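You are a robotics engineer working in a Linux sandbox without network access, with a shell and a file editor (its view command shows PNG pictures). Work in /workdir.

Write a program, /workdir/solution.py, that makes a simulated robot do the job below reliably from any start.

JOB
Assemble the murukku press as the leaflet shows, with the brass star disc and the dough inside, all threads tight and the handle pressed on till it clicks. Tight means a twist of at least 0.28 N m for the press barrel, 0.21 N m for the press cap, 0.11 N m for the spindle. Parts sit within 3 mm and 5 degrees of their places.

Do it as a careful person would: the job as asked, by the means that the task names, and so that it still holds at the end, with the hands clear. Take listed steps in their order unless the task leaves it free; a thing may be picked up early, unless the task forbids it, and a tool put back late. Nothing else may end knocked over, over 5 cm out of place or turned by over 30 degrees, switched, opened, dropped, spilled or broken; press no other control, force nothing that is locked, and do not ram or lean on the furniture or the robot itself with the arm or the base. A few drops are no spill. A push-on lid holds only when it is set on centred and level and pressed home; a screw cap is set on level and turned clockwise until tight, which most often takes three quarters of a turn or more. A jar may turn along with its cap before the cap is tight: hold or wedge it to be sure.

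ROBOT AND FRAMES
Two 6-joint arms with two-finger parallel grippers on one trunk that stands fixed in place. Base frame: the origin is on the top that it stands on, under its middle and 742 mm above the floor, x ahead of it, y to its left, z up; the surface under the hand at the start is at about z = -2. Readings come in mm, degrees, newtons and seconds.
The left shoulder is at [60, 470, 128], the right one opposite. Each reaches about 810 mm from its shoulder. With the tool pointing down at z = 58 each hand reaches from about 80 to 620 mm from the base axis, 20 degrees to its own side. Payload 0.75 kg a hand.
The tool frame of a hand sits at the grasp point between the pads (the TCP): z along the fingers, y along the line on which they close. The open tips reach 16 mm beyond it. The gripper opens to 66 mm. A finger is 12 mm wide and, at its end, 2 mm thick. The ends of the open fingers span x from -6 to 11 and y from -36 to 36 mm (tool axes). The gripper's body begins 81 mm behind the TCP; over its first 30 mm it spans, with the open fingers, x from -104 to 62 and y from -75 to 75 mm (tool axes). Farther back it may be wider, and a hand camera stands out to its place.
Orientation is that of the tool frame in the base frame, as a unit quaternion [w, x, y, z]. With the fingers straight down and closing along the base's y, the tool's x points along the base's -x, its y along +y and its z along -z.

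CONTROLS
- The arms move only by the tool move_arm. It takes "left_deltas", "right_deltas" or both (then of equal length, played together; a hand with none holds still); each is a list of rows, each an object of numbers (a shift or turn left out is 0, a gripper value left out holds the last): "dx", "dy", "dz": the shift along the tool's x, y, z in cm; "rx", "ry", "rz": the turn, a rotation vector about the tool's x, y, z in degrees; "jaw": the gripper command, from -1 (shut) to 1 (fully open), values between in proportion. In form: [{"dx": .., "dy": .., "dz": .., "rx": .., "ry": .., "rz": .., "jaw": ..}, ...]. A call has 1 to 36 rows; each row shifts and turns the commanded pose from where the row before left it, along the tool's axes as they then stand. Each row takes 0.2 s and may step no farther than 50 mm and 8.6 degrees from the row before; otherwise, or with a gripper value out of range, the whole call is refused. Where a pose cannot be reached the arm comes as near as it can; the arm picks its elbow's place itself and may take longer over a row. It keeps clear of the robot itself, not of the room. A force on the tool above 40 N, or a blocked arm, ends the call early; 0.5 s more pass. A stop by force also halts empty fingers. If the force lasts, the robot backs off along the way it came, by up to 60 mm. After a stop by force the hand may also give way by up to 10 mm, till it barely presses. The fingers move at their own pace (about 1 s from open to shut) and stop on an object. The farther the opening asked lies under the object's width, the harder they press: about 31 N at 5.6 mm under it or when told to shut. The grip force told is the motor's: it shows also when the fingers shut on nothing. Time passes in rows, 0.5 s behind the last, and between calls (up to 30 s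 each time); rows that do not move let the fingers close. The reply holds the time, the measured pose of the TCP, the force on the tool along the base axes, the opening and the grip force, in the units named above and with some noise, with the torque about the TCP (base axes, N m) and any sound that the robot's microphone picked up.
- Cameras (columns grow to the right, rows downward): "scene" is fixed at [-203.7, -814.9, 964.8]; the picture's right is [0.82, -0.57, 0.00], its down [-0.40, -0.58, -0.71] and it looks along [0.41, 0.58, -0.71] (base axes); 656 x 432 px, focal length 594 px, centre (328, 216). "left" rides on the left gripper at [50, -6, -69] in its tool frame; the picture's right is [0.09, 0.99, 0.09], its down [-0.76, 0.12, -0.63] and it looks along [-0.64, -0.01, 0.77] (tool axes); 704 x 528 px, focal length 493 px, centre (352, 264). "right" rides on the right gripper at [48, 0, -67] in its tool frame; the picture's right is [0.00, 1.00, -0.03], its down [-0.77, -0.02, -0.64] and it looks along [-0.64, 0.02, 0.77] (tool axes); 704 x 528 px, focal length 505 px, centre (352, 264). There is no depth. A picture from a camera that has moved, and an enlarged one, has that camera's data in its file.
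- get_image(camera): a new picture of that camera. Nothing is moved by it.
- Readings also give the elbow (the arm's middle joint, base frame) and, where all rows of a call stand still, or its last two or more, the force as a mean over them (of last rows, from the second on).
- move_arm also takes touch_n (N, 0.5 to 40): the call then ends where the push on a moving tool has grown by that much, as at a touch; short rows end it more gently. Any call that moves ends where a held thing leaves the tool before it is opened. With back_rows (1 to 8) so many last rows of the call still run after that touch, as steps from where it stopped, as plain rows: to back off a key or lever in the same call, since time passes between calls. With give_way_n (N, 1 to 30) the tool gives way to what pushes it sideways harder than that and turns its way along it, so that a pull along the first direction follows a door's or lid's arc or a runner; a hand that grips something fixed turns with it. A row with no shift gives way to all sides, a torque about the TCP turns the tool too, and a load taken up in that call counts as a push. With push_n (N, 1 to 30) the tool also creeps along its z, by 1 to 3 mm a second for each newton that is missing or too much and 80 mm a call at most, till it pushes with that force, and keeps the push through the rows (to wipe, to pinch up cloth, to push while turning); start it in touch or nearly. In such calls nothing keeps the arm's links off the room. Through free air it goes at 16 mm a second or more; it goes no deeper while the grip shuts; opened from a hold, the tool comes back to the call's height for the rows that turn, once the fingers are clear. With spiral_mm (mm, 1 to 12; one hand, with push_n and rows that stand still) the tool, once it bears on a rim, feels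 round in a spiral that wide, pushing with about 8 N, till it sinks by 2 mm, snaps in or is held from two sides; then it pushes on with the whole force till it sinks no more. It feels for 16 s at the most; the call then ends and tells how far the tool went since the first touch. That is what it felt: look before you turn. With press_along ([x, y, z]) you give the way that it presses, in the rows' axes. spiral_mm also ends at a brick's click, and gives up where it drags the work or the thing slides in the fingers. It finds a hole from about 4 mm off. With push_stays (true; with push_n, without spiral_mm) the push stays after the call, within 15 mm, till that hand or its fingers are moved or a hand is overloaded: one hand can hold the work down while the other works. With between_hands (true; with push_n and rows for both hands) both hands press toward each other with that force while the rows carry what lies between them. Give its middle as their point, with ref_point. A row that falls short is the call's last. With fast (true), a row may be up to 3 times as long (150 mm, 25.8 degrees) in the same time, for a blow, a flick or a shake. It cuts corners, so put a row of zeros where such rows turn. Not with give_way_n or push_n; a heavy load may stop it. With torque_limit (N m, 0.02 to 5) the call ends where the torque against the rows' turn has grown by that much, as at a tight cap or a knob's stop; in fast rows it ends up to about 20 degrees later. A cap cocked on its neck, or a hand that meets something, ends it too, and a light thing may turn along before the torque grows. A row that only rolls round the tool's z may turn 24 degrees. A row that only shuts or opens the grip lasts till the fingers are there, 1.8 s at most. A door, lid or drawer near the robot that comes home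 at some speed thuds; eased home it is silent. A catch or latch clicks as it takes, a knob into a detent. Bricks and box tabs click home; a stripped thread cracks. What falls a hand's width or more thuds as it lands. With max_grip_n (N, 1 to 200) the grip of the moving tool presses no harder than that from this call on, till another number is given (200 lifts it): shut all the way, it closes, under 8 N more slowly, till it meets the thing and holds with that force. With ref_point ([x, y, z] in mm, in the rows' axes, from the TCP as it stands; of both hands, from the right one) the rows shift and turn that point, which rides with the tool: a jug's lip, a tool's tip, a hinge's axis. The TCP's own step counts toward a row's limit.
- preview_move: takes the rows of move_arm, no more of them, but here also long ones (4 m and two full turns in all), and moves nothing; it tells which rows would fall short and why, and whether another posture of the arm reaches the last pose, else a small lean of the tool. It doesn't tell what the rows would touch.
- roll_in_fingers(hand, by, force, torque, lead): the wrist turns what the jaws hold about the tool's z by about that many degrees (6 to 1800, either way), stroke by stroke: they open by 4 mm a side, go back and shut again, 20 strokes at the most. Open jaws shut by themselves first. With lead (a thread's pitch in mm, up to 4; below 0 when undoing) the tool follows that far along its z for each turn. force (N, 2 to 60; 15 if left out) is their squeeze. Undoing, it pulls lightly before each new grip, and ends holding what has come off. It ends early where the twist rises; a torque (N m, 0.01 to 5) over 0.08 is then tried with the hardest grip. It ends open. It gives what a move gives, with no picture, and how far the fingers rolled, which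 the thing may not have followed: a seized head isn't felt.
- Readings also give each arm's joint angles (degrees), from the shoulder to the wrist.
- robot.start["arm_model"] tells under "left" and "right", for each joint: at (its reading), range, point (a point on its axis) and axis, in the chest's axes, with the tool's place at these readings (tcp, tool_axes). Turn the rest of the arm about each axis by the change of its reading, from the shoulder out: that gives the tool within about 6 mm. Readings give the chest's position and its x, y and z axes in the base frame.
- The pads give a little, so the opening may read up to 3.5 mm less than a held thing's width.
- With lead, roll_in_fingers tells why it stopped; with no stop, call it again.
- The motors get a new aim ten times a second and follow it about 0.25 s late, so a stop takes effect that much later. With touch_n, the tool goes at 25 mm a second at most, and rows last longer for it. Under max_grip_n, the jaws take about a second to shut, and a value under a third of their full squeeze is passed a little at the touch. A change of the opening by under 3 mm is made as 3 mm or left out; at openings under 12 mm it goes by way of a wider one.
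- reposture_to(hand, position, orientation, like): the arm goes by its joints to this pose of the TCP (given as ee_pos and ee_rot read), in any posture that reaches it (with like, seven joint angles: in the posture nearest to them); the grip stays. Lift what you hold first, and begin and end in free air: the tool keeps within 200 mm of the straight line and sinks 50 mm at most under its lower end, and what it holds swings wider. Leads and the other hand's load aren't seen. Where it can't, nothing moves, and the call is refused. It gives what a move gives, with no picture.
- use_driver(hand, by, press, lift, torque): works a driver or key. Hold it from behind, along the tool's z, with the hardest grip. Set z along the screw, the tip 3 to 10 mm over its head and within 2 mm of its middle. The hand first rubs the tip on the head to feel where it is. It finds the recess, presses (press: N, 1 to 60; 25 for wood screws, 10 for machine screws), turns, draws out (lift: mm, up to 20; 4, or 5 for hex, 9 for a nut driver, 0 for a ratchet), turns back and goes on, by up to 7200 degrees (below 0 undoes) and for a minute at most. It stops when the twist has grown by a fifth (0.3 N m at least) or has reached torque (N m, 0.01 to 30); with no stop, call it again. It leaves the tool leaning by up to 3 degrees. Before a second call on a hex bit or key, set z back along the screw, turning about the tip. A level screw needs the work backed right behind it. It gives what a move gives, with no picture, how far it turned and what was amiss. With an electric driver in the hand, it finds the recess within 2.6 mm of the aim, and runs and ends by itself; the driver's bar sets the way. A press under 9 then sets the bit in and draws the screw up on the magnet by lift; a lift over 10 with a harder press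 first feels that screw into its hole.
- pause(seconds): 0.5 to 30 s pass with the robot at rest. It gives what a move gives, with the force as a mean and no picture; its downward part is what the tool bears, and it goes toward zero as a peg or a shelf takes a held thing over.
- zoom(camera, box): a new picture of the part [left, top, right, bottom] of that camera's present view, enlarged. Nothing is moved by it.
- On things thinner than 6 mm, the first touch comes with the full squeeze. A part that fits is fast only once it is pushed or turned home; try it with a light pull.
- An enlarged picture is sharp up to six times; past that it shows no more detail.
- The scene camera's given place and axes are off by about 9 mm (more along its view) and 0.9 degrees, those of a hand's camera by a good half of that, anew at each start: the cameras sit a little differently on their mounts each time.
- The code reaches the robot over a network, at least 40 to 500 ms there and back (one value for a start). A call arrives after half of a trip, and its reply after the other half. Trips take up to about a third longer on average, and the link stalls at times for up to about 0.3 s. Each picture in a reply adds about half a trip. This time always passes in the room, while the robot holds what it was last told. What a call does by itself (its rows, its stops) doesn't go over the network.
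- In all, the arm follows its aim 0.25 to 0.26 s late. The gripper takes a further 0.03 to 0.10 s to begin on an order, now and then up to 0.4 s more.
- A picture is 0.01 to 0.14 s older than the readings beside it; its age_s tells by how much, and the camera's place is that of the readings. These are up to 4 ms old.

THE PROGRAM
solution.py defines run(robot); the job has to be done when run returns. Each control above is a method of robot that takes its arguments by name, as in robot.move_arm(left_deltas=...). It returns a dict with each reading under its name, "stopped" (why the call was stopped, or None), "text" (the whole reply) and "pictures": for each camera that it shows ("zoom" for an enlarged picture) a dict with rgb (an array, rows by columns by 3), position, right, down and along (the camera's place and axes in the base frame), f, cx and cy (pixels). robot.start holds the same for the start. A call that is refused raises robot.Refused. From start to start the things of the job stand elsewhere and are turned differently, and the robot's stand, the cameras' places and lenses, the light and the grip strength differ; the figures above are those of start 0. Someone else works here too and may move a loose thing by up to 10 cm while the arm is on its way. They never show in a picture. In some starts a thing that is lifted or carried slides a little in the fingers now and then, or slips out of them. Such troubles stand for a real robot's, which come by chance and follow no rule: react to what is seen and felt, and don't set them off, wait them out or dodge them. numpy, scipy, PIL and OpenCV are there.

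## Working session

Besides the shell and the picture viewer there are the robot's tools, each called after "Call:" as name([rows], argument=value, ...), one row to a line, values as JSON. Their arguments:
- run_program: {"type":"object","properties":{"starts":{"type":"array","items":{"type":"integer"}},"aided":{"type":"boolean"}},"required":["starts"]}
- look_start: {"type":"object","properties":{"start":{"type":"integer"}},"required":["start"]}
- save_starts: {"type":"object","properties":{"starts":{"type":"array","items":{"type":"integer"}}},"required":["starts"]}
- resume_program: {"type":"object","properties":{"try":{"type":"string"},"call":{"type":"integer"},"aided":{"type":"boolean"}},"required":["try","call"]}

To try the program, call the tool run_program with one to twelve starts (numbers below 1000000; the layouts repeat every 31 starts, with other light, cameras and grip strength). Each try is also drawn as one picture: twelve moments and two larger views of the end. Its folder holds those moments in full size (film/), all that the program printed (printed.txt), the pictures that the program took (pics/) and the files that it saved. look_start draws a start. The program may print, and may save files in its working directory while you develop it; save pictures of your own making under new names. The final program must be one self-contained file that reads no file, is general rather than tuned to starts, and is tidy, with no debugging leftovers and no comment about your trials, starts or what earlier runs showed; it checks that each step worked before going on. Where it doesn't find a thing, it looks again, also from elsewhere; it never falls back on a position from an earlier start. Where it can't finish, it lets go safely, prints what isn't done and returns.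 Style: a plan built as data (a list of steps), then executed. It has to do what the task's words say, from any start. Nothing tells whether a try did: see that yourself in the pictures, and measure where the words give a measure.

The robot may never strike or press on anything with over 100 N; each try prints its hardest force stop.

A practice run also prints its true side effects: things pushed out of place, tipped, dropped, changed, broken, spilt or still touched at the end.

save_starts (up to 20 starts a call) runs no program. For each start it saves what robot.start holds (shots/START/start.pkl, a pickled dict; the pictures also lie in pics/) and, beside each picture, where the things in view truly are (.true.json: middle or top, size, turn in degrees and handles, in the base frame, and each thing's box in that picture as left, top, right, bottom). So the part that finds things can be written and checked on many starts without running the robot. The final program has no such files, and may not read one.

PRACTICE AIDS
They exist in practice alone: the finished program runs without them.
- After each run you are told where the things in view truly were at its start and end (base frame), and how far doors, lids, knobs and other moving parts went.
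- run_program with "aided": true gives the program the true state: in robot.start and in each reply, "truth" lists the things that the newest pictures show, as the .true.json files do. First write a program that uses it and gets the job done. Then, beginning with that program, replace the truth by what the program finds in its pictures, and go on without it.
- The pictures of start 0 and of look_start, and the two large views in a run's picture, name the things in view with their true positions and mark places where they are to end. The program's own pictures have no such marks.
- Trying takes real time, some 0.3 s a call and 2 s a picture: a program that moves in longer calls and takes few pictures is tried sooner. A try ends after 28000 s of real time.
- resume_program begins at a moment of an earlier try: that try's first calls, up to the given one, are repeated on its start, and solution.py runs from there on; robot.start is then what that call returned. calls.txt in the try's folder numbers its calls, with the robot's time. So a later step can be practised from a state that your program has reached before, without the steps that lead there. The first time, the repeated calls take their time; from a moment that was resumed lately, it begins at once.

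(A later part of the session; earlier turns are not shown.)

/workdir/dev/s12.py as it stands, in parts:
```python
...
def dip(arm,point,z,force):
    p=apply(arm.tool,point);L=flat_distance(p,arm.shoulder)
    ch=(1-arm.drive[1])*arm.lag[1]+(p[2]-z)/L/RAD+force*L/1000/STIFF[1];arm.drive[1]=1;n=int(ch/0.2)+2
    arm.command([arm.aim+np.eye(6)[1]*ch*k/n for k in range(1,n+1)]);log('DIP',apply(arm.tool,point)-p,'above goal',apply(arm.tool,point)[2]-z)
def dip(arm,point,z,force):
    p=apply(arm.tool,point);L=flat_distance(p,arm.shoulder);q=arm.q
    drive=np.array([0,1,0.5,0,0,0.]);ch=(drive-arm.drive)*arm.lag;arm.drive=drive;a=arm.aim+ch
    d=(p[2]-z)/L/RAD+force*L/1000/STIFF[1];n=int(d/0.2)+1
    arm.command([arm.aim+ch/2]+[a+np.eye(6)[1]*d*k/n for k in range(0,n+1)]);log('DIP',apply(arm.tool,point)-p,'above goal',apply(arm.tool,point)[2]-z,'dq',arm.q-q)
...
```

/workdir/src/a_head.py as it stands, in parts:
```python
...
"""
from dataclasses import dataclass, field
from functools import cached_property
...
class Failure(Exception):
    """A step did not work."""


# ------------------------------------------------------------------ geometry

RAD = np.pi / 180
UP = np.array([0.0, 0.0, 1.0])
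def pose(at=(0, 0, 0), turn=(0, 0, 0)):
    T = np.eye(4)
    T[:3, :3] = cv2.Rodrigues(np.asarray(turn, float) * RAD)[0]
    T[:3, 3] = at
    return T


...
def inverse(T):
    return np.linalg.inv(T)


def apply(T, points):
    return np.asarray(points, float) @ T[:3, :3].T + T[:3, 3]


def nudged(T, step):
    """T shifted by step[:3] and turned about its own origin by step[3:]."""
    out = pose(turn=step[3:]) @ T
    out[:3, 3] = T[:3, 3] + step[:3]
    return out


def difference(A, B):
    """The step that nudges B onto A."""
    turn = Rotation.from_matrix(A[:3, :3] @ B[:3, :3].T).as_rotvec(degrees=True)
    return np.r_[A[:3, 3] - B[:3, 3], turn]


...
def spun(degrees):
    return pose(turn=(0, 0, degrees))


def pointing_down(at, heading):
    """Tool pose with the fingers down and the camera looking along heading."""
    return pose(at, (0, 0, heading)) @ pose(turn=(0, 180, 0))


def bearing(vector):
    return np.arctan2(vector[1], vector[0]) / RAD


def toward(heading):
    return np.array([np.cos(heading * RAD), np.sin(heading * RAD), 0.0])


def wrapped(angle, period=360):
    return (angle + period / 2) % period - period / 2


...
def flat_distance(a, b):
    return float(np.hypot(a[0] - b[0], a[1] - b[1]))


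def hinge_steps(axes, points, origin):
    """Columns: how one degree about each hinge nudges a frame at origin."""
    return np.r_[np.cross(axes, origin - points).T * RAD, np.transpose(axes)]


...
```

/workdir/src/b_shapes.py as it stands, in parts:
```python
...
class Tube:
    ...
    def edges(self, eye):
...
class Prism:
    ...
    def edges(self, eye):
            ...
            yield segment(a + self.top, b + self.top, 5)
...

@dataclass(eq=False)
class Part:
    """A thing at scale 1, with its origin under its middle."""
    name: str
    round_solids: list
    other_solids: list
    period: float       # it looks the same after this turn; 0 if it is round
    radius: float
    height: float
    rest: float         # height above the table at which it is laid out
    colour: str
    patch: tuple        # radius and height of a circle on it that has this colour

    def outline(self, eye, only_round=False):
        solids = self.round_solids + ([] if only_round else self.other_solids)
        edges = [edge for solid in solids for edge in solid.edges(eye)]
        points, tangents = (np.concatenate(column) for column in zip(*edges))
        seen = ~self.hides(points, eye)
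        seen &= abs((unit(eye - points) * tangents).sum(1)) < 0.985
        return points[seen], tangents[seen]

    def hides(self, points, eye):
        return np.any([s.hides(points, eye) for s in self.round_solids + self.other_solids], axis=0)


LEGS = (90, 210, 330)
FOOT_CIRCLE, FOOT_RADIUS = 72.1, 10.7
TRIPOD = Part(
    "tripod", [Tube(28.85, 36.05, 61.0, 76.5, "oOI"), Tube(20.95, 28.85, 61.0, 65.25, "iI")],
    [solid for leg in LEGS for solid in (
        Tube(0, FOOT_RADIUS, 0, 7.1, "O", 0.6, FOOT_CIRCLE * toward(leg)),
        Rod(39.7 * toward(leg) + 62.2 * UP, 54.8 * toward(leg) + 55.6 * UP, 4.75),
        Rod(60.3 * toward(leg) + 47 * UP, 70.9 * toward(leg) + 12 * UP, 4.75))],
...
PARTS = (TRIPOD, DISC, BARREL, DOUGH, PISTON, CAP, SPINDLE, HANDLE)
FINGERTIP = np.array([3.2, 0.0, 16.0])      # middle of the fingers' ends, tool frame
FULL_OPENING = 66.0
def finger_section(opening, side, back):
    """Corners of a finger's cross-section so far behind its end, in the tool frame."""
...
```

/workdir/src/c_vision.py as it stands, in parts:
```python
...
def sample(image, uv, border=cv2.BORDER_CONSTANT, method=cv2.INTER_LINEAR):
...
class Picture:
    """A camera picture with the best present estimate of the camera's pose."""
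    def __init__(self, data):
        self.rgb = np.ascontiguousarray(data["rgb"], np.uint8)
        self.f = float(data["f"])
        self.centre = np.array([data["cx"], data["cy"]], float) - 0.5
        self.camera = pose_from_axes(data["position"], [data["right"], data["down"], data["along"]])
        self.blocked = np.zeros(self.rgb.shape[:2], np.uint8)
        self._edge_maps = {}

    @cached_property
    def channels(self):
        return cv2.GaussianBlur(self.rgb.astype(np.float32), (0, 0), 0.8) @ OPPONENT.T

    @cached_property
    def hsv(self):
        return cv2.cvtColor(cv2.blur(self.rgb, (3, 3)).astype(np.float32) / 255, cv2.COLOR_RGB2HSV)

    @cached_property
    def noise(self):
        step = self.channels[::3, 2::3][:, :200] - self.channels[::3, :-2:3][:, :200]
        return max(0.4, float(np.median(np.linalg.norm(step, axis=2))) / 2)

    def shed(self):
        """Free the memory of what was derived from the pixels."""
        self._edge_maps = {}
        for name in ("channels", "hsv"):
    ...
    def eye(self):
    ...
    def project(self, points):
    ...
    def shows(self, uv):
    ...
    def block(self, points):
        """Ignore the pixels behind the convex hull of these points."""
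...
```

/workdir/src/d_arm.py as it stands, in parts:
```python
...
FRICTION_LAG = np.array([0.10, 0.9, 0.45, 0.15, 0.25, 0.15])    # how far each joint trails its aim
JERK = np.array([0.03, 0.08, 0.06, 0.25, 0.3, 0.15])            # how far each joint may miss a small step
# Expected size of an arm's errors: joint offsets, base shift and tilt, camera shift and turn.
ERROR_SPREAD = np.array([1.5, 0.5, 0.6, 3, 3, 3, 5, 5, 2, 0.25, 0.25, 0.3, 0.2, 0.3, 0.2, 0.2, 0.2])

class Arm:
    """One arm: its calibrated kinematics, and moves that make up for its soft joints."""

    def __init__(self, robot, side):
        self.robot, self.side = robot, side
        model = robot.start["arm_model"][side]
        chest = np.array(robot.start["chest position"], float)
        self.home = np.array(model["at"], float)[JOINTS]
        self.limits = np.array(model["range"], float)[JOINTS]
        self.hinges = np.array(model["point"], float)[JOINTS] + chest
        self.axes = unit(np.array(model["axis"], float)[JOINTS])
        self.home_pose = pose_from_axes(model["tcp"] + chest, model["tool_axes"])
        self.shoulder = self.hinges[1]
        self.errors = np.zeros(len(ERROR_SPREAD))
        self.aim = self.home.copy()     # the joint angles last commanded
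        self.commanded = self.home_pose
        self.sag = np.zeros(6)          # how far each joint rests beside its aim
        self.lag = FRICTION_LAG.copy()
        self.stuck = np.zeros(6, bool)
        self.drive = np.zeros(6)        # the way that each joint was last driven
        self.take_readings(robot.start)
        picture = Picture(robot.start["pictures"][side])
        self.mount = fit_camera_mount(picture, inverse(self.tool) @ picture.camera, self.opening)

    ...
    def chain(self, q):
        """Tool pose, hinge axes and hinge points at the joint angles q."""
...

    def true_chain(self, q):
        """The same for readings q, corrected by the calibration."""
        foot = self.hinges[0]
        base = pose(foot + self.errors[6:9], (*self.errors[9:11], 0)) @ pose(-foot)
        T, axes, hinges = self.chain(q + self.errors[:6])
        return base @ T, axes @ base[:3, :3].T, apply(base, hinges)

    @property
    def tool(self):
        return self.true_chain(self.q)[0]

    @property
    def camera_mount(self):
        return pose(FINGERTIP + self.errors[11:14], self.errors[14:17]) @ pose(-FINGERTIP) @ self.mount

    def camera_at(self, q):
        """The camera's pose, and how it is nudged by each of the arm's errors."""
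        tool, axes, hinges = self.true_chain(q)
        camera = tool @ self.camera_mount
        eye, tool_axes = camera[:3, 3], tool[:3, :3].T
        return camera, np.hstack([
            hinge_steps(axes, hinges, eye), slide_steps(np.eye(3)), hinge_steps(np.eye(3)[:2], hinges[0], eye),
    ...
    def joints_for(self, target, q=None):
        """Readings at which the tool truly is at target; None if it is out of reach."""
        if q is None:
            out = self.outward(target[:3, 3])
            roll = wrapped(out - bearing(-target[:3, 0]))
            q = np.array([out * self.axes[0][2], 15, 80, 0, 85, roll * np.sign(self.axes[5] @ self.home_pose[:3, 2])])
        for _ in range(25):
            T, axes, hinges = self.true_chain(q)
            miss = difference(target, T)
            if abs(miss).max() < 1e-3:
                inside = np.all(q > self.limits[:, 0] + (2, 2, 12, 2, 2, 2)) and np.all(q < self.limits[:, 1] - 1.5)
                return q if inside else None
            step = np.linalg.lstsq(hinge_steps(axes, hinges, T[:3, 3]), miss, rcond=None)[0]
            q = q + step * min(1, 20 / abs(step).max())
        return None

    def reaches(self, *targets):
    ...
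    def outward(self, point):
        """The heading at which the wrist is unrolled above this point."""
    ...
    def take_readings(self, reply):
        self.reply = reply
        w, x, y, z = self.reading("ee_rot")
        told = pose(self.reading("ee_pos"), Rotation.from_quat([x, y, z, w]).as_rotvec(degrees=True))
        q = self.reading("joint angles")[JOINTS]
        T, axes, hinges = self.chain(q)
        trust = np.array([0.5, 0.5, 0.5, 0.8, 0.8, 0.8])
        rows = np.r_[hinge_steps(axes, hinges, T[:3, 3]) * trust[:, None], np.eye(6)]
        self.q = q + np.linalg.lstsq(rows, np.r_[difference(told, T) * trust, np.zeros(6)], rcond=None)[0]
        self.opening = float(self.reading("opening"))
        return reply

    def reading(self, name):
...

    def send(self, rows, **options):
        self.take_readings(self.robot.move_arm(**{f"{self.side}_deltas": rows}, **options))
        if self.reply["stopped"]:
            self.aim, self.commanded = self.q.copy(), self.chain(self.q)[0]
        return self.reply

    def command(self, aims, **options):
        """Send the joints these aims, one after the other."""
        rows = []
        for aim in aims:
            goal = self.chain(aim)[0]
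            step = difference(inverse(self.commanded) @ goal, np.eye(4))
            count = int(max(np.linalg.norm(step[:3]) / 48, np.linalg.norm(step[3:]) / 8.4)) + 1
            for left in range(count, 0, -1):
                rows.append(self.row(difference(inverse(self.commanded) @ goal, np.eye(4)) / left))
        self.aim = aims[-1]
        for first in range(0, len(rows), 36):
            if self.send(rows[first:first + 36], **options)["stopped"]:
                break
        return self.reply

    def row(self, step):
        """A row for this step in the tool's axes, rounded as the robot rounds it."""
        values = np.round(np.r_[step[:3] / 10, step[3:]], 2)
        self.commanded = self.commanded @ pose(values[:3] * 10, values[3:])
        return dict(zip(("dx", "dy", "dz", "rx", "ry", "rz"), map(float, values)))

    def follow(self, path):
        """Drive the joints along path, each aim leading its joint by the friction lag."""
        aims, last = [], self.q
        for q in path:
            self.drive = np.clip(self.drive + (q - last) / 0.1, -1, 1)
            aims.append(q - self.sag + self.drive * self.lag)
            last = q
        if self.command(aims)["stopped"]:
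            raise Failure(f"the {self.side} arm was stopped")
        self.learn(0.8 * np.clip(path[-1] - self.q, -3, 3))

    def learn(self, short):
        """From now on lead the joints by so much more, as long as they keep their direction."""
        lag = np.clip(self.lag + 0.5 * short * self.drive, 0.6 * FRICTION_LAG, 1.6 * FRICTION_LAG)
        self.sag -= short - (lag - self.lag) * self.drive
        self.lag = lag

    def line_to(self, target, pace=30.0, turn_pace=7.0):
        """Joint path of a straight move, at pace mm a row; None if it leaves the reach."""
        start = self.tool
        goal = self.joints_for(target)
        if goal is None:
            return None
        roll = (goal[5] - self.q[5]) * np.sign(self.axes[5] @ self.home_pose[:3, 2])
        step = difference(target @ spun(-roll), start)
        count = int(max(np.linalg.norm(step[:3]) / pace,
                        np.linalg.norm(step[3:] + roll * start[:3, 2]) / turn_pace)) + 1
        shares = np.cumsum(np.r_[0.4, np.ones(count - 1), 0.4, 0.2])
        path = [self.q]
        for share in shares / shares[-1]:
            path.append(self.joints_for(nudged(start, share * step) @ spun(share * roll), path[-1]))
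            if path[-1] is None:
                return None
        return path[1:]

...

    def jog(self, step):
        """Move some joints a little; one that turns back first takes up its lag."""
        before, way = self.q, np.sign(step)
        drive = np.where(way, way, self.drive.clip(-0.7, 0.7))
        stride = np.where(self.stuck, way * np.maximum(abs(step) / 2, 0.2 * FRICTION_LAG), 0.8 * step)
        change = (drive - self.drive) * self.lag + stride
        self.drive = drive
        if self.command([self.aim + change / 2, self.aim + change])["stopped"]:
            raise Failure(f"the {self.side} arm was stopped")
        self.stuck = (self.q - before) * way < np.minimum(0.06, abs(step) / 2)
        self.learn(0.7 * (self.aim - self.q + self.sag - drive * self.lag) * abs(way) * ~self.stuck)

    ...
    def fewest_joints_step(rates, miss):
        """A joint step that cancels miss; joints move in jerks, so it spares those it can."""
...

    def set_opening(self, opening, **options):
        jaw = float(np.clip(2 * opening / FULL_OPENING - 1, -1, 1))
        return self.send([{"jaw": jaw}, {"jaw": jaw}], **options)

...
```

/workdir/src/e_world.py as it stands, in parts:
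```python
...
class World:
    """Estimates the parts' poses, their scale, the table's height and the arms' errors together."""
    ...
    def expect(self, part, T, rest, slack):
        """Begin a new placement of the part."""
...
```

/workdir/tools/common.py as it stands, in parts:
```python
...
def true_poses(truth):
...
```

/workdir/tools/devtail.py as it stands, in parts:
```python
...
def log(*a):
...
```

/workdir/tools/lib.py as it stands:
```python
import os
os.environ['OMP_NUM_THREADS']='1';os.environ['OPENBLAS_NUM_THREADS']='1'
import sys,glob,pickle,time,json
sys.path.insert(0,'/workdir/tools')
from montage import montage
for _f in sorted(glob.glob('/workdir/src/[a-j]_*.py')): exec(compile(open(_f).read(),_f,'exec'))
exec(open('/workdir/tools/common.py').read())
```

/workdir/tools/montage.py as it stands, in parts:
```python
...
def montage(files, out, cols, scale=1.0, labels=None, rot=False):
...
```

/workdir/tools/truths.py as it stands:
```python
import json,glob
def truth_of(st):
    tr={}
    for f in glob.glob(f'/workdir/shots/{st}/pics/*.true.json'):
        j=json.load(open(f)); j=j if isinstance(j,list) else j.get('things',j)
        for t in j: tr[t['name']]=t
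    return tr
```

View /workdir/tmp/m.png

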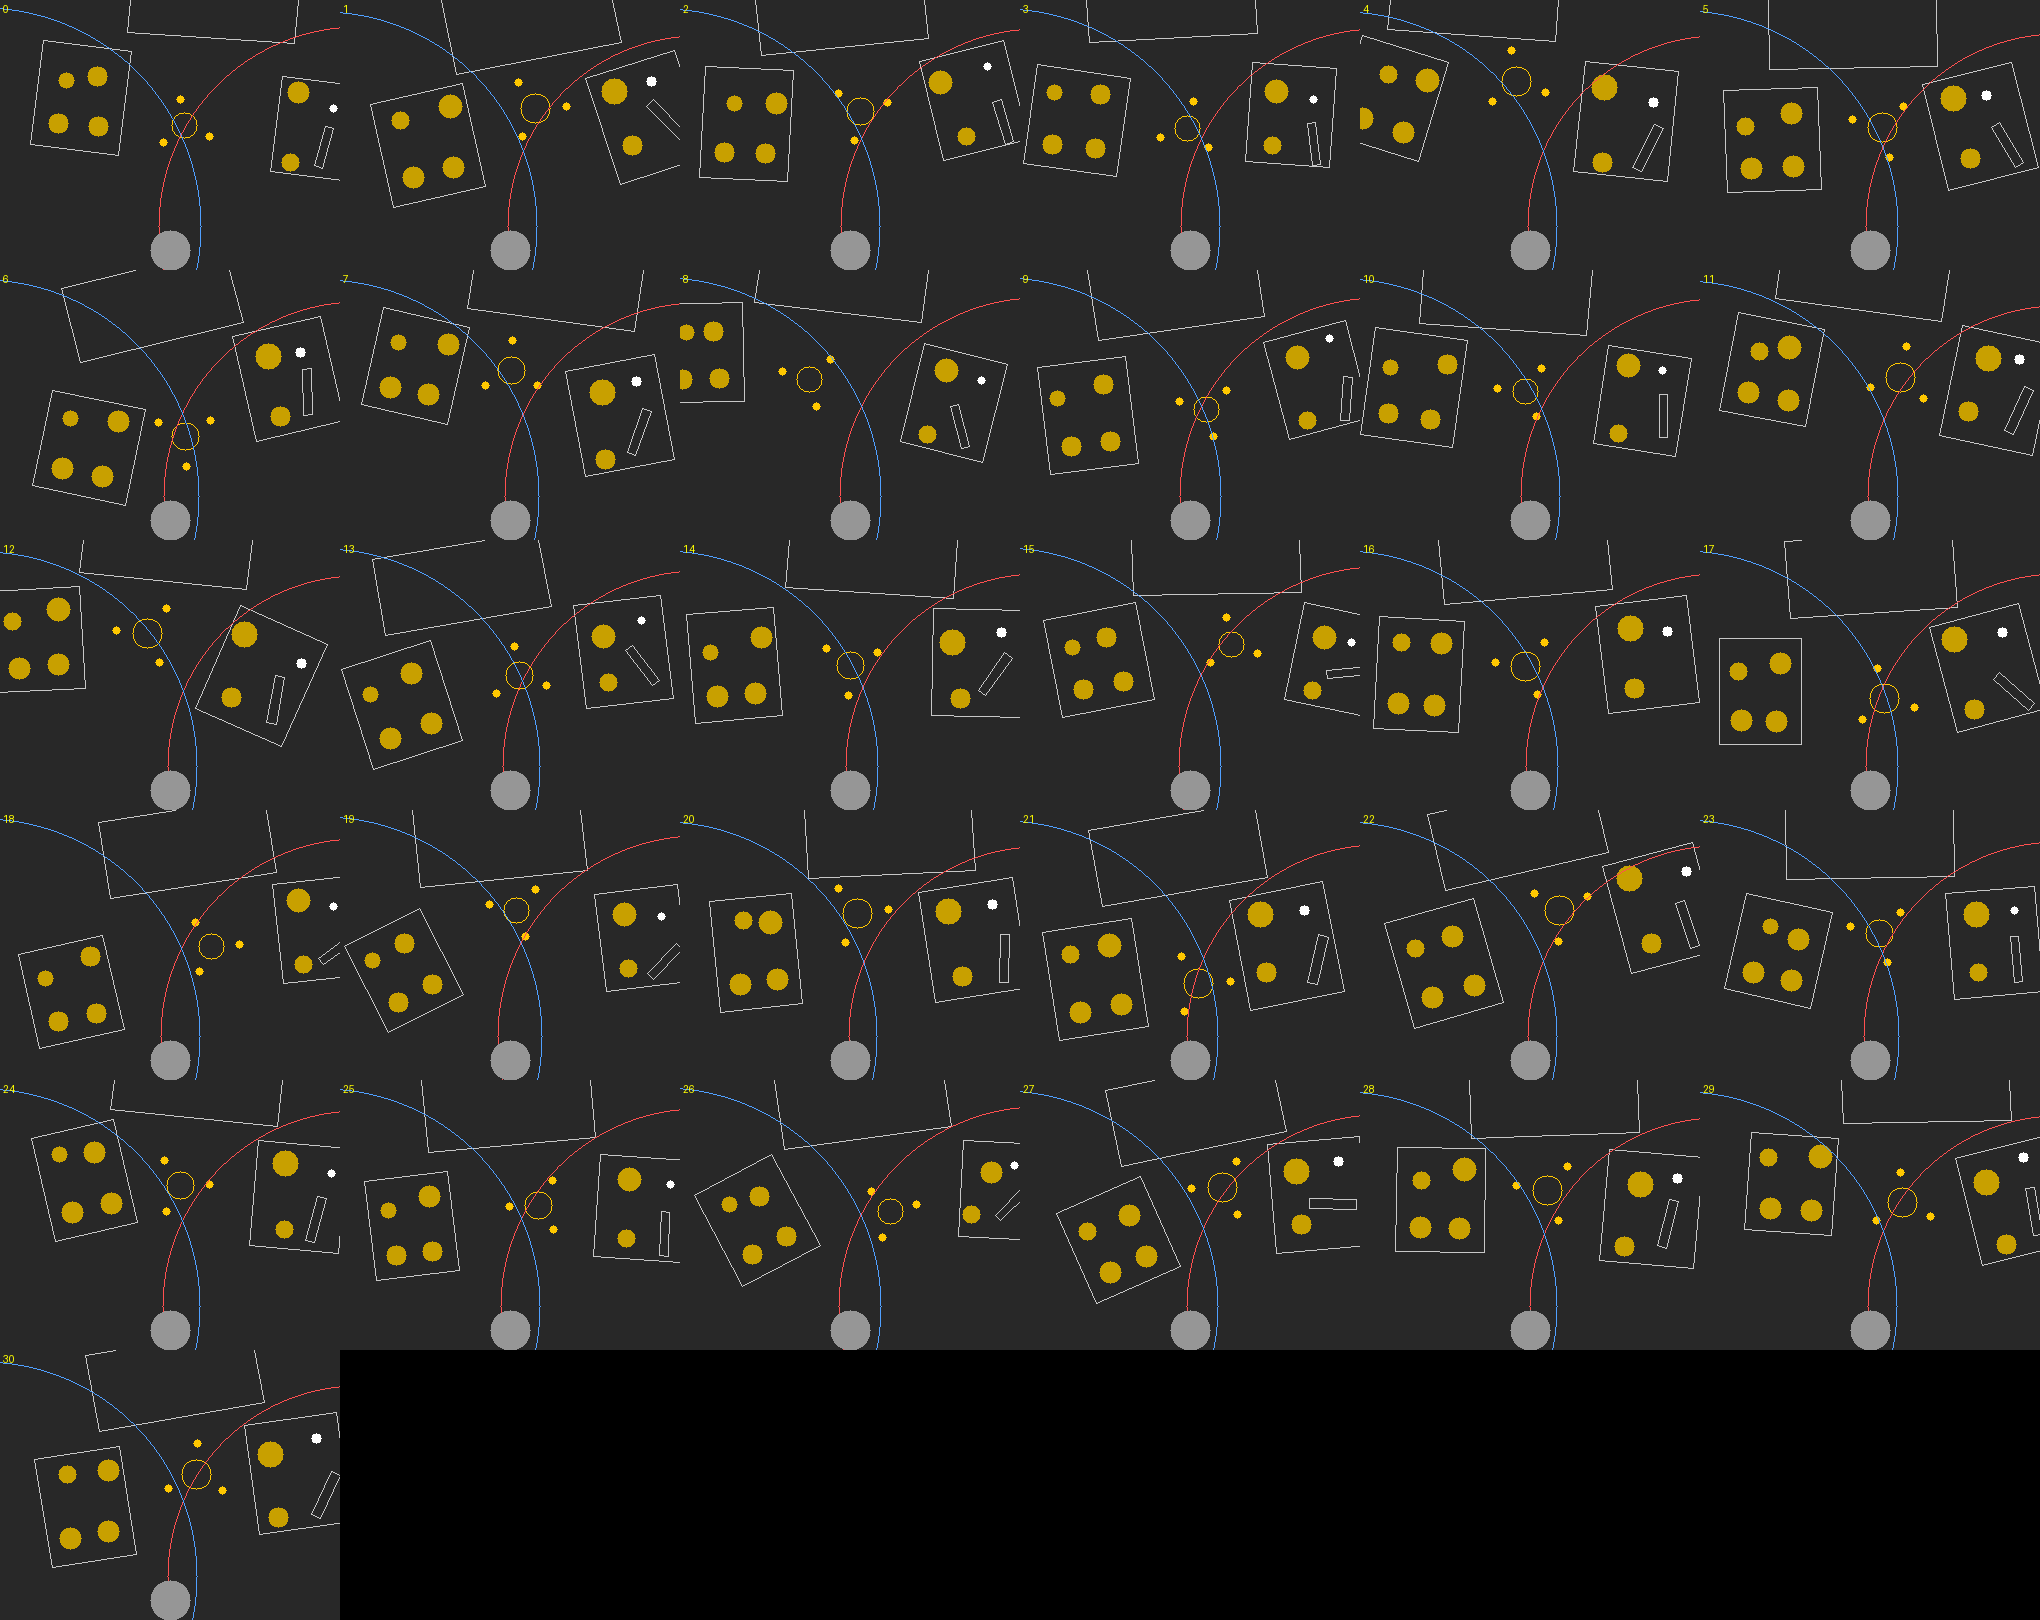

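```bash
cd /workdir && ls runs/*/ck_*survey* ; grep -h -o "heard[^']*" runs/0*/log.txt | sort | uniq -c; grep -h -o "STOP:.\{0,90\}" runs/0*/log.txt | sort | uniq -c | head; cat tools/offline.py | head -12; ls runs/013_start2/*.png runs/009_start2/*.png runs/023_start2/*.png runs/021*/*.png | tr '\n' ' '
```

```text
runs/008_start2/ck_0030_survey.pkl
      1 heard: snap
      2 STOP:stopped in row 3 (right hand): the force on the tool passed its limit at 40 N (the reading
      1 STOP:stopped in row 4 (right hand): the force on the tool passed its limit at 40 N (the reading
      1 STOP:the force on the tool changed by as much as was asked; the commanded pose is now the measu
exec(open('/workdir/tools/lib.py').read())
class FakeRobot:
    def __init__(s,start): s.start=start
def build(st,tags=('cal',),verbose=True,limit=99):
    L=pickle.load(open(f'/workdir/runs/005_start{st}/log.pkl','rb'))
    rb=FakeRobot(L[0]); arms={h:Arm(rb,h) for h in('left','right')}
    for h,a in arms.items():
        a.mount,ql=fit_camera_mount(Picture(L[0]['pictures'][h]),a.mount,a.opening)
        if verbose: print(h,'mount',a.mount[:3,3],ql)
    W=World(list(arms.values())); TP=true_poses(L[0]['truth'])
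    pics=[]
    for l in [L[0]]+[l for l in L if l.get('tag') in tags]:
runs/009_start2/film.png runs/009_start2/ov_0067_pre.png runs/009_start2/ov_0073_held.png runs/009_start2/ov_0076_peek.png runs/009_start2/ov_0078_peek.png runs/009_start2/ov_0098_pre.png runs/009_start2/ov_0103_held.png runs/009_start2/ov_0106_peek.png runs/013_start2/film.png runs/013_start2/ov_0219_insp.png runs/013_start2/ov_0226_pre.png runs/013_start2/ov_0237_held.png runs/013_start2/ov_0261_pre.png runs/013_start2/ov_0269_held.png runs/013_start2/ov_0286_pre.png runs/013_start2/ov_0291_held.png runs/021_start2/film.png runs/021_start2/ov_0504_held.png runs/021_start2/ov_0507_hover.png runs/023_start2/film.png runs/023_start2/ov_0611_insp.png runs/023_start2/ov_0613_insp.png runs/023_start2/ov_0624_pre.png runs/023_start2/ov_0633_held.png 
```

```bash
cd /workdir && ls runs/013_start2/pics | grep png | tr '\n' ' '; python tools/montage.py tmp/m.png 4 0.6 runs/009_start2/ov_0073_held.png runs/009_start2/ov_0078_peek.png runs/009_start2/ov_0106_peek.png runs/013_start2/ov_0219_insp.png runs/013_start2/ov_0237_held.png runs/013_start2/ov_0291_held.png runs/021_start2/ov_0507_hover.png runs/023_start2/ov_0633_held.png $(ls runs/013_start2/pics/*.png | sed -n '6p;7p;12p') runs/023_start2/ov_0611_insp.png
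```

```text
256_left.png 262_left.png 266_left.png 270_left.png 282_left.png 294_left.png 297_left.png 301_right.png 305_right.png 308_right.png 316_right.png 325_right.png 328_right.png 331_right.png 335_right.png 340_right.png 360_right.png 
```

View /workdir/tmp/m.png

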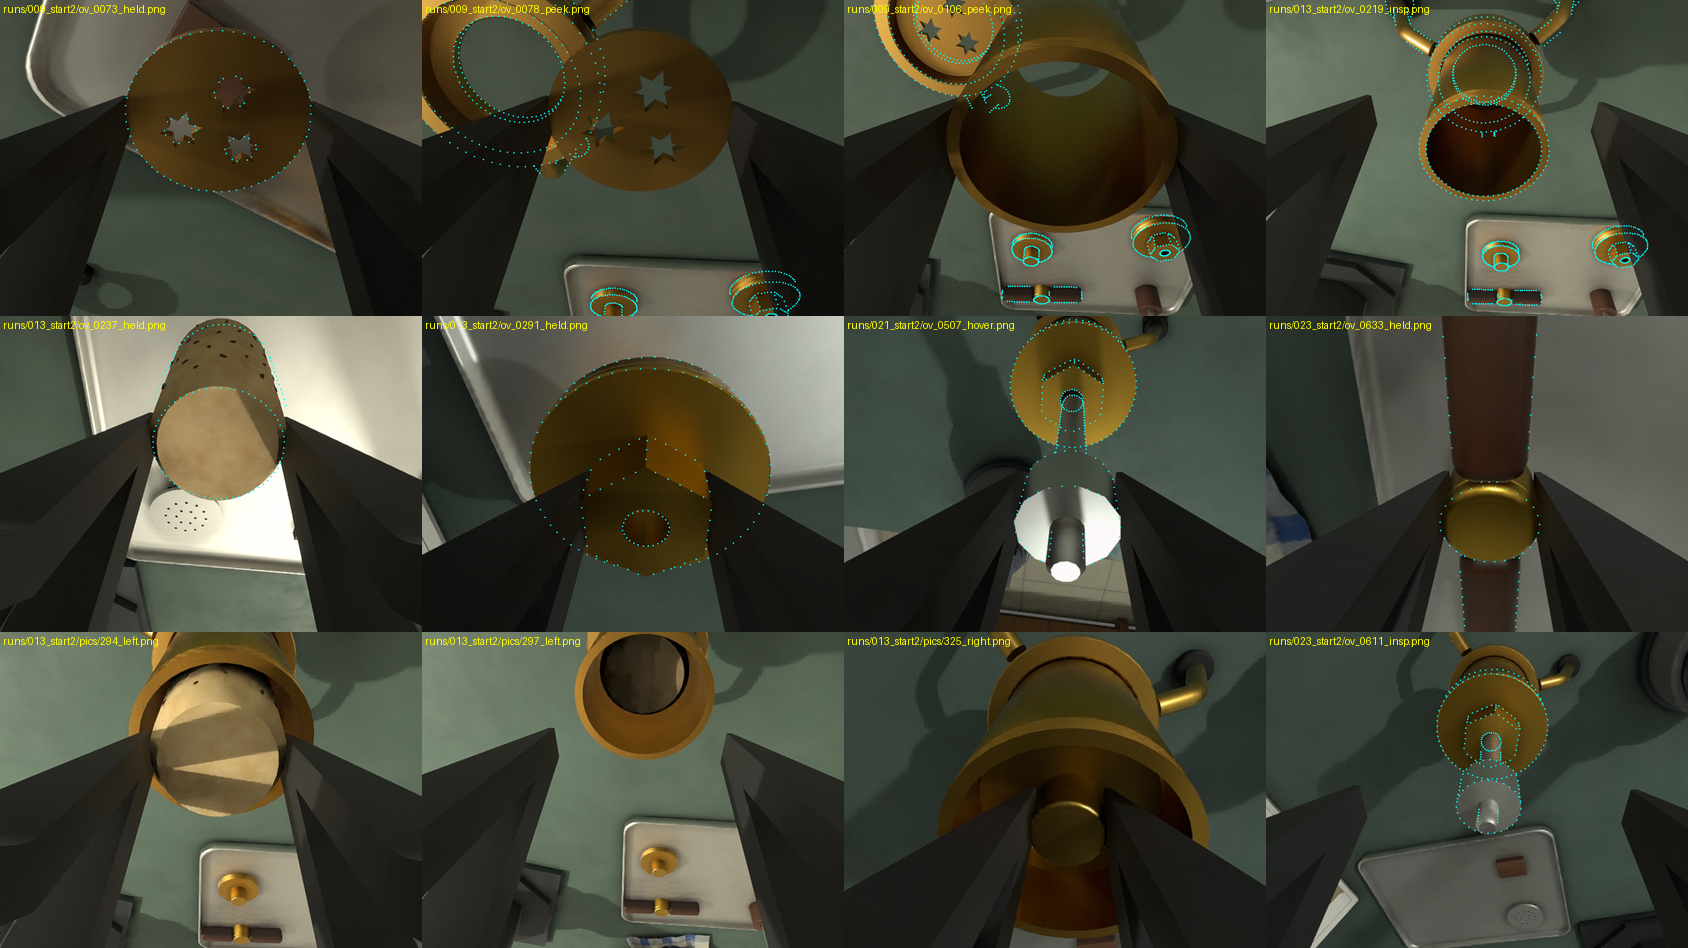

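```bash
cd /workdir && cp -r src tmp/src_v1 && python - <<'E'
import re
def sub(f,a,b):
    s=open(f).read(); assert s.count(a)==1,(f,a,s.count(a)); open(f,'w').write(s.replace(a,b))
f='src/d_arm.py'
sub(f,'''# Expected size of an arm's errors''','''STIFFNESS = np.array([0.75, 4.6, 4.0, 1.36, 0.65, 0.24])        # N m per degree
SHOULDER, ELBOW, WRIST = np.eye(6)[[1, 2, 5]]
ROLL_RANGE = 171.0
# Expected size of an arm's errors''')
sub(f,'''class Arm:
''','''@dataclass(eq=False)
class Load:
    """A part in the fingers."""
    part: Part
    scale: float
    pose: np.ndarray        # in the tool frame
    source: np.ndarray      # where it was taken from

    @property
    def foot(self):
        return self.pose[:3, 3]

    @property
    def cloud(self):
        return apply(self.pose, self.scale * self.part.cloud)

    def tool_for(self, at, heading):
        """The tool pose that holds the part upright at this point."""
        T = inverse(self.pose)
        return pose(at) @ spun(heading - heading_of(T)) @ T


class Arm:
''')
sub(f,'''        self.take_readings(robot.start)
''','''        self.load = None
        self.clicked = False
        self.take_readings(robot.start)
''')
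sub(f,'''            roll = wrapped(out - bearing(-target[:3, 0]))
            q = np.array([out * self.axes[0][2], 15, 80, 0, 85, roll * np.sign(self.axes[5] @ self.home_pose[:3, 2])])
''','''            q = np.array([out * self.axes[0][2], 15, 80, 0, 85, self.handedness * wrapped(out - heading_of(target))])
''')
sub(f,'''        self.shoulder = self.hinges[1]
''','''        self.shoulder = self.hinges[1]
        self.handedness = np.sign(self.axes[5] @ self.home_pose[:3, 2])
''')
sub(f,'''    @property
    def camera_mount(self):''','''    @property
    def rolled(self):
        """How far the wrist stands turned clockwise, seen from above."""
        return self.handedness * self.q[5]

    @property
    def camera_mount(self):''')
sub(f,'''        self.opening = float(self.reading("opening"))
''','''        self.opening = float(self.reading("opening"))
        self.clicked |= bool(re.search(r"heard:.*(snap|click)", reply["text"]))
''')
s=open(f).read()
a=s.index('    def follow(self, path):'); b=s.index('    def learn(self, short):')
s=s[:a]+'''    def follow(self, poses, touching=False):
        """Take the tool through the poses, each joint's aim leading it by its friction lag."""
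        path = [self.q]
        for T in poses:
            path.append(self.joints_for(T, path[-1]))
            if path[-1] is None:
                raise Failure(f"the {self.side} hand cannot reach {np.round(T[:3, 3])}")
        aims = []
        for last, q in zip(path, path[1:]):
            self.drive = np.clip(self.drive + (q - last) / 0.1, -1, 1)
            aims.append(q - self.sag + self.drive * self.lag)
        self.command(aims)
        if not touching:
            self.learn(0.8 * np.clip(path[-1] - self.q, -3, 3))

'''+s[b:]
a=s.index('    def send(self, rows'); b=s.index('    def row(self, step):')
s=s[:a]+'''    def send(self, rows, **options):
        self.take_readings(self.robot.move_arm(**{f"{self.side}_deltas": rows}, **options))
        if self.reply["stopped"]:
            self.aim, self.commanded, self.drive = self.q.copy(), self.chain(self.q)[0], np.zeros(6)
            raise Stopped(self.reply["stopped"])

    def command(self, aims):
        """Send the joints these aims, one after the other."""
        rows = []
        for aim in aims:
            goal = self.chain(aim)[0]
            step = difference(inverse(self.commanded) @ goal, np.eye(4))
            count = int(max(np.linalg.norm(step[:3]) / 48, np.linalg.norm(step[3:]) / 8.4)) + 1
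            for left in range(count, 0, -1):
                rows.append(self.row(difference(inverse(self.commanded) @ goal, np.eye(4)) / left))
        self.aim = aims[-1]
        for first in range(0, len(rows), 36):
            self.send(rows[first:first + 36])

'''+s[b:]
a=s.index('    def line_to(self'); b=s.index('    def jog(self, step):')
s=s[:a]+'''    def line_to(self, target, pace):
        """Poses along a straight move, pace mm apart, with the wrist rolling within its range."""
        start = self.tool
        goal = self.joints_for(target)
        if goal is None:
            raise Failure(f"the {self.side} hand cannot reach {np.round(target[:3, 3])}")
        roll = self.handedness * (goal[5] - self.q[5])
        step = difference(target @ spun(-roll), start)
        count = int(max(np.linalg.norm(step[:3]) / pace, np.linalg.norm(step[3:] + roll * start[:3, 2]) / 7)) + 1
        shares = np.cumsum(np.r_[0.4, np.ones(count - 1), 0.4, 0.2])
        return [nudged(start, share * step) @ spun(share * roll) for share in shares / shares[-1]]

    def move(self, target, pace=30.0, touching=False):
        self.follow(self.line_to(target, pace), touching)

    def settle(self, target, point=FINGERTIP, within=(0.5, 1.0, 0.8), above=0.0):
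        """Bring a point of the tool to its place, within (sideways mm, height mm, degrees).

        With above, it stays that much higher, where the shoulder alone would swing it to its place.
        """
        care = 1 / np.array([within[0], within[0], within[1], within[2], within[2], 2.0])
        for attempt in range(25):
            T, axes, hinges = self.true_chain(self.q)
            rates = hinge_steps(axes, hinges, apply(T, point))
            beside_swing = np.diag(care)
            beside_swing[:2, 2] = -care[:2] * rates[:2, 1] / rates[2, 1]
            miss = beside_swing @ difference(target @ pose(point), T @ pose(point))
            miss[2] += care[2] * above
            if max(np.hypot(*miss[:2]), abs(miss[2]), np.hypot(*miss[3:5])) < max(1, attempt / 10):
                return
            if np.any(abs(self.aim + self.sag - self.q) > 2 * FRICTION_LAG + 3 / STIFFNESS.clip(2)):
                break
            self.jog(self.fewest_joints_step(beside_swing @ rates, miss))
        self.relax()

'''+s[b:]
s=s.replace('''        if self.command([self.aim + change / 2, self.aim + change])["stopped"]:
            raise Failure(f"the {self.side} arm was stopped")
''','''        self.command([self.aim + change / 2, self.aim + change])
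''')
a=s.index('    def set_opening(self')
s=s[:a]+'''    def dip(self, point, depth, force):
        """Lower a point of the tool by the shoulder alone, the elbow braced against what it meets."""
        lever = flat_distance(apply(self.tool, point), self.shoulder)
        drive = SHOULDER + 0.5 * ELBOW
        braced = self.aim + (drive - self.drive) * self.lag
        self.drive = drive
        swing = depth / lever / RAD + force * lever / 1000 / STIFFNESS[1]
        self.command([(self.aim + braced) / 2,
                      *(braced + angle * SHOULDER for angle in np.linspace(0, swing, int(abs(swing) / 0.2) + 2))])

    def pressing(self, force):
        """How far the aims of shoulder and elbow have to lead for the tool to press down with force."""
        T, axes, hinges = self.true_chain(self.q)
        torques = np.cross(axes, (T[:3, 3] - hinges) / 1000) @ (-force * UP)
        return (torques / STIFFNESS + np.sign(torques) * self.lag) * (SHOULDER + ELBOW)

    def relax(self):
        """Stop pressing on anything."""
        self.drive = np.zeros(6)
        self.command([self.q - self.sag] * 2)

    def roll(self, angle, pace):
        """Turn the wrist alone, clockwise as seen from above."""
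        count = int(abs(angle) / pace) + 1
        rows = [self.row(np.r_[np.zeros(5), angle / count]) for _ in range(count)]
        self.aim = self.aim + self.handedness * count * rows[0]["rz"] * WRIST
        self.drive[5] = self.handedness * np.sign(angle)
        self.send(rows)

    def twist(self, seconds=0.0):
        """The wrist's clockwise torque, friction included; as a mean if it is given some time."""
        if seconds:
            self.take_readings(self.robot.pause(seconds=seconds))
        return -float(self.reading("ft_torque") @ self.chain(self.q)[0][:3, 2])

    def set_opening(self, opening, force=200.0):
        jaw = float(np.clip(2 * opening / FULL_OPENING - 1, -1, 1))
        self.send([{"jaw": jaw}, {"jaw": jaw}], max_grip_n=force)

    # the camera

    def look(self):
        return self.adopt(Picture(self.robot.get_image(camera=self.side)["pictures"][self.side]))

    def first_picture(self):
        return self.adopt(Picture(self.robot.start["pictures"][self.side]))

    def adopt(self, picture):
        """Give a picture the camera's present pose, and mask the fingers out."""
        picture.arm, picture.q, picture.slack = self, self.q.copy(), np.zeros(6)
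        picture.camera = self.camera_at(self.q)[0]
        fingers = picture.camera @ inverse(self.mount)
        for side in (1, -1):
            picture.block(apply(fingers, np.r_[finger_section(self.opening, side, 0),
                                               finger_section(self.opening, side, 60)]))
        return picture
'''
open(f,'w').write(s)
f='src/a_head.py'
sub(f,'from dataclasses','import re\nfrom dataclasses')
sub(f,'''    """A step did not work."""
''','''    """A step did not work."""


class Stopped(Failure):
    """The robot ended a move early."""
''')
sub(f,'''def toward(heading):''','''def heading_of(tool):
    return bearing(-tool[:3, 0])


def toward(heading):''')
f='src/b_shapes.py'
sub(f,'''    def outline(self, eye, only_round=False):''','''    @cached_property
    def cloud(self):
        """Points all round the part, about 8 mm apart."""
        points = np.concatenate([points for solid in self.round_solids + self.other_solids
                                 for a in range(20, 360, 90) for points, _ in solid.edges(500 * (toward(a) + UP))])
        points = np.r_[[[0, 0, 0], [0, 0, self.height]], points]
        return points[np.unique(np.round(points / (8, 8, 4)), axis=0, return_index=True)[1]]

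    def outline(self, eye, only_round=False):''')
E
cat > src/f_site.py <<'E'


# --------------------------------------------------------- room on the table

CELL = 4.0
GROUND = np.stack(np.meshgrid(np.arange(40, 400, CELL), np.arange(-220, 200, CELL), indexing="ij"), -1)
MAST_BERTH = 155.0      # from the robot's middle to the axis of a turning hand


def table_room(pictures, table):
    """For each cell of GROUND, how far the bare table extends round it."""
    points = np.dstack([GROUND, np.full(GROUND.shape[:2], table)])
    views, votes = np.zeros((2, *GROUND.shape[:2]))
    for arm in {picture.arm for picture in pictures}:
        own = [(picture, picture.project(points)) for picture in pictures if picture.arm is arm]
        colours = np.log([sample(cv2.blur(picture.rgb.astype(np.float32), (5, 5)), uv) + 1 for picture, uv in own])
        seen = np.array([picture.shows(uv) for picture, uv in own])
        tints = np.diff(colours, axis=-1)
        bare = np.linalg.norm(tints - np.median(tints[seen], axis=0), axis=-1) < 0.12
        views += seen.sum(0)
        votes += (seen & bare).sum(0)
    bare = cv2.medianBlur((votes > 0.3 * views).astype(np.uint8), 3)
    return CELL * cv2.distanceTransform(bare, cv2.DIST_L2, 5)


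def best_site(world, room, reaches, yaw):
    """The tripod's pose with most room for its feet, its hands and the arms' reaches."""
    sites = GROUND[::2, ::2]

    def distance(point):
        return np.linalg.norm(sites - point[:2], axis=-1)

    margins = [reach - distance(arm.shoulder) for arm, reach in reaches.items()]
    margins += [distance(other.at) - world.scale * (other.part.radius + FOOT_CIRCLE + FOOT_RADIUS)
                for other in world.current.values() if other.part is not TRIPOD]
    margins.append(distance(np.zeros(2)) - MAST_BERTH)
    options = []
    for turn in range(-60, 60, 10):
        feet = [sites + world.scale * FOOT_CIRCLE * toward(yaw + turn + leg)[:2] for leg in LEGS]
        spare = [sample(room, (foot - GROUND[0, 0])[..., ::-1] / CELL) - world.scale * FOOT_RADIUS for foot in feet]
        cramp = np.exp(-np.array(margins + spare) / 10).sum(0)
        options.append((cramp.min(), pose((*sites.reshape(-1, 2)[cramp.argmin()], world.table), (0, 0, yaw + turn))))
    return min(options, key=lambda option: option[0])[1]
E
git mv 2>/dev/null; mv src/f_rig.py src/g_rig.py
cat > tools/ck.py <<'E'
exec(open('/workdir/tools/lib.py').read())
def load(f):
    class U(pickle.Unpickler):
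        def persistent_load(s, i): return None if i[0]=='robot' else globals()[i[1]] if i[0]=='class' else next(p for p in PARTS if p.name==i[1])
    return U(open(glob.glob('/workdir/runs/'+f)[0],'rb')).load()[1]
E
cat > tmp/t.py <<'E'
exec(open('/workdir/tools/ck.py').read())
from truths import truth_of
rig=load('008*/ck_0030*');W=rig.world
room=table_room(rig.overview,W.table)
ims=[cv2.cvtColor((room.clip(0,60)*3+70*(room>0)).astype(np.uint8),cv2.COLOR_GRAY2RGB)[::-1,::-1].copy()]
pts=np.dstack([GROUND,np.full(GROUND.shape[:2],W.table)])
for p in rig.overview:
    uv=p.project(pts);ims.append((sample(p.rgb,uv)*p.shows(uv)[...,None])[::-1,::-1].copy())
montage(ims,'tmp/m.png',6,2)
def reach(arm,z):
    return next(r for r in range(590,300,-4) if arm.reaches(pointing_down(np.r_[arm.shoulder[:2],z]+r*toward(arm.outward(np.array([180,0,0]))),arm.outward(np.array([180,0,0])))))
for a in rig.arms: a.errors*=0
print([(z,reach(rig.right,z)) for z in(50,100,200,250,280,300,320)])
for st in range(31):
    T=truth_of(st);s=T['press tripod']['size'][0]/146.7;w=World([]);w.scale=s;w.table=T['press tripod']['foot_top_z'][0]
    for p,P in true_poses(list(T.values())).items(): w.expect(p,P,0,0)
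    bare=np.linalg.norm(GROUND,axis=-1)>52
    for n in('disc tray','spindle tray'):
        t=T[n];L=(GROUND-t['centre'][:2])@spun(t['yaw'])[:2,:2];bare&=~np.all(abs(L)<np.array(t['size'][:2])/2,-1)
    room=CELL*cv2.distanceTransform(bare.astype(np.uint8),cv2.DIST_L2,5)
    R={rig.left:reach(rig.left,w.table+200*s+31),rig.right:reach(rig.right,w.table+257*s+31)}
    S=best_site(w,room,R,0);at=S[:3,3]
    print(st,'%.2f'%s,at,[round(r-flat_distance(at,a.shoulder)) for a,r in R.items()],round(min(room[tuple(((apply(S,72*s*toward(l))[:2]-GROUND[0,0])/4).round().astype(int))]-10.7*s for l in LEGS)),round(min(flat_distance(p.at,at) for p in w.current.values() if p.part is not TRIPOD)))
print([len(p.cloud) for p in PARTS])
E
python tmp/t.py
```

```text
Traceback (most recent call last):
  File "/workdir/tmp/t.py", line 13, in <module>
    print([(z,reach(rig.right,z)) for z in(50,100,200,250,280,300,320)])
              ~~~~~^^^^^^^^^^^^^
  File "/workdir/tmp/t.py", line 11, in reach
    return next(r for r in range(590,300,-4) if arm.reaches(pointing_down(np.r_[arm.shoulder[:2],z]+r*toward(arm.outward(np.array([180,0,0]))),arm.outward(np.array([180,0,0])))))
  File "/workdir/tmp/t.py", line 11, in <genexpr>
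    return next(r for r in range(590,300,-4) if arm.reaches(pointing_down(np.r_[arm.shoulder[:2],z]+r*toward(arm.outward(np.array([180,0,0]))),arm.outward(np.array([180,0,0])))))
                                                ~~~~~~~~~~~^^^^^^^^^^^^^^^^^^^^^^^^^^^^^^^^^^^^^^^^^^^^^^^^^^^^^^^^^^^^^^^^^^^^^^^^^^^^^^^^^^^^^^^^^^^^^^^^^^^^^^^^^^^^^^^^^^^^^^
  File "/workdir/src/d_arm.py", line 120, in reaches
    return all(self.joints_for(target) is not None for target in targets)
  File "/workdir/src/d_arm.py", line 120, in <genexpr>
    return all(self.joints_for(target) is not None for target in targets)
               ~~~~~~~~~~~~~~~^^^^^^^^
  File "/workdir/src/d_arm.py", line 108, in joints_for
    q = np.array([out * self.axes[0][2], 15, 80, 0, 85, self.handedness * wrapped(out - heading_of(target))])
                                                        ^^^^^^^^^^^^^^^
AttributeError: 'Arm' object has no attribute 'handedness'
```

View /workdir/tmp/m.png

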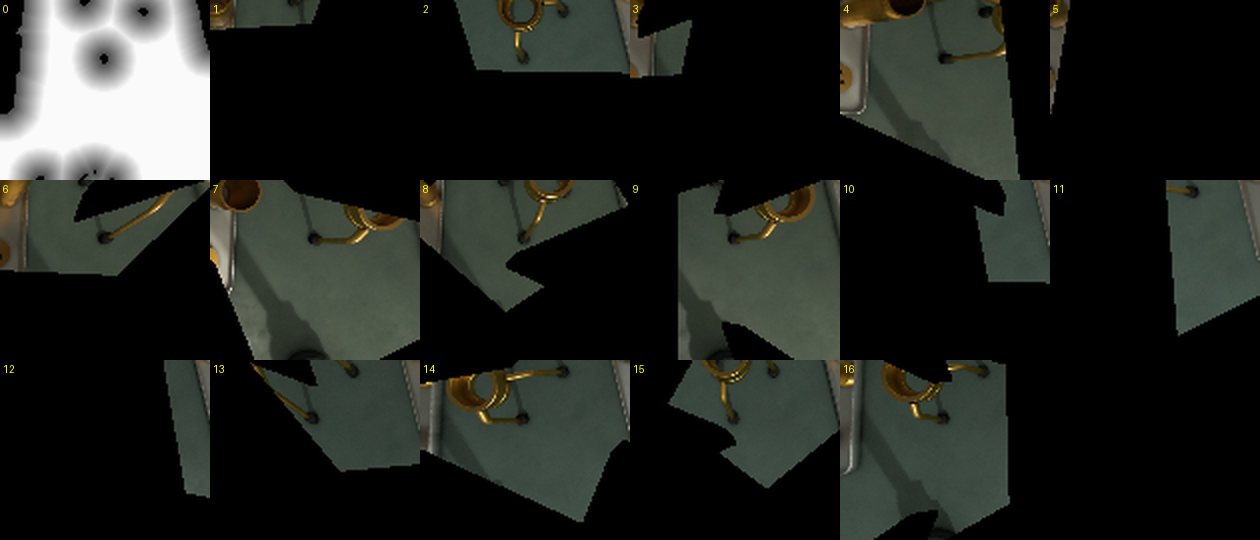

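```bash
cd /workdir && cat > tools/ed.py <<'E'
def sub(f,a,b):
    f='/workdir/'+f; s=open(f).read(); assert s.count(a)==1,(f,a,s.count(a)); open(f,'w').write(s.replace(a,b))
def between(f,a,b,new):
    f='/workdir/'+f; s=open(f).read(); i=s.index(a); j=s.index(b,i) if b else len(s); open(f,'w').write(s[:i]+new+s[j:])
E
python - <<'E'
exec(open('/workdir/tools/ed.py').read())
f='src/f_site.py'
sub(f,'def table_room(pictures, table):','def table_room(world, pictures):')
sub(f,'np.full(GROUND.shape[:2], table)','np.full(GROUND.shape[:2], world.table)')
sub(f,'''    bare = cv2.medianBlur((votes > 0.3 * views).astype(np.uint8), 3)
    return CELL * cv2.distanceTransform(bare, cv2.DIST_L2, 5)''','''    bare = votes > 0.3 * views
    for leg in LEGS:
        foot = apply(world.current[TRIPOD].pose, world.scale * FOOT_CIRCLE * toward(leg))
        bare |= np.linalg.norm(points - foot, axis=-1) < 2 * FOOT_RADIUS
    return CELL * cv2.distanceTransform(cv2.medianBlur(bare.astype(np.uint8), 5), cv2.DIST_L2, 5)''')
sub('tmp/t.py','table_room(rig.overview,W.table)','table_room(W,rig.overview)')
sub('tmp/t.py','a.errors*=0','a.errors*=0;a.handedness=np.sign(a.axes[5]@a.home_pose[:3,2]);print(a.handedness)')
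E
python tmp/t.py
```

```text
-1.0
1.0
[(50, 590), (100, 578), (200, 538), (250, 510), (280, 490), (300, 474), (320, 454)]
0 0.93 [184. -20.  -2.] [25, 31] 97 235
1 1.06 [176. -20.  -3.] [14, 9] 49 164
2 0.99 [184. -20.  -9.] [25, 27] 93 238
3 0.95 [184. -20.  -1.] [25, 27] 94 202
4 1.07 [176. -20.  -3.] [10, 9] 63 168
5 1.04 [176. -20.  -5.] [18, 17] 72 215
6 1.03 [184. -20. -10.] [21, 19] 51 161
7 1.03 [176. -20.  -5.] [18, 17] 86 219
8 0.97 [184. -20.  -8.] [25, 31] 79 176
9 0.96 [184. -20.  -8.] [25, 31] 84 220
10 0.95 [184. -20.  -1.] [25, 27] 94 203
11 1.08 [176. -20.  -7.] [14, 9] 88 245
12 1.08 [176. -20.  -5.] [14, 9] 41 145
13 1.00 [184. -20.  -5.] [21, 23] 75 217
14 1.03 [176. -20.  -1.] [14, 13] 86 262
15 0.95 [192. -20.  -8.] [27, 33] 90 202
16 1.04 [176. -20.  -5.] [18, 17] 86 252
17 1.05 [176. -20.  -7.] [18, 17] 85 242
18 0.96 [184. -20.  -5.] [25, 27] 84 214
19 0.94 [192. -20.  -9.] [27, 33] 83 215
20 1.08 [168. -20.  -2.] [12, 7] 64 205
21 1.08 [176. -20.  -9.] [14, 13] 50 176
22 1.06 [176. -20.  -1.] [14, 9] 46 160
23 1.02 [176. -20.  -5.] [18, 21] 86 217
24 1.01 [184. -20.  -9.] [21, 23] 93 213
25 0.98 [184. -20.  -7.] [25, 27] 84 215
26 0.93 [184. -20.  -2.] [25, 31] 74 185
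27 1.05 [168. -28.  -4.] [8, 23] 35 138
28 1.08 [168. -20.  -1.] [12, 7] 74 215
29 1.06 [176. -20.  -3.] [14, 9] 82 207
30 1.06 [176. -20.  -1.] [14, 9] 53 173
[292, 36, 94, 146, 74, 120, 76, 100]
```

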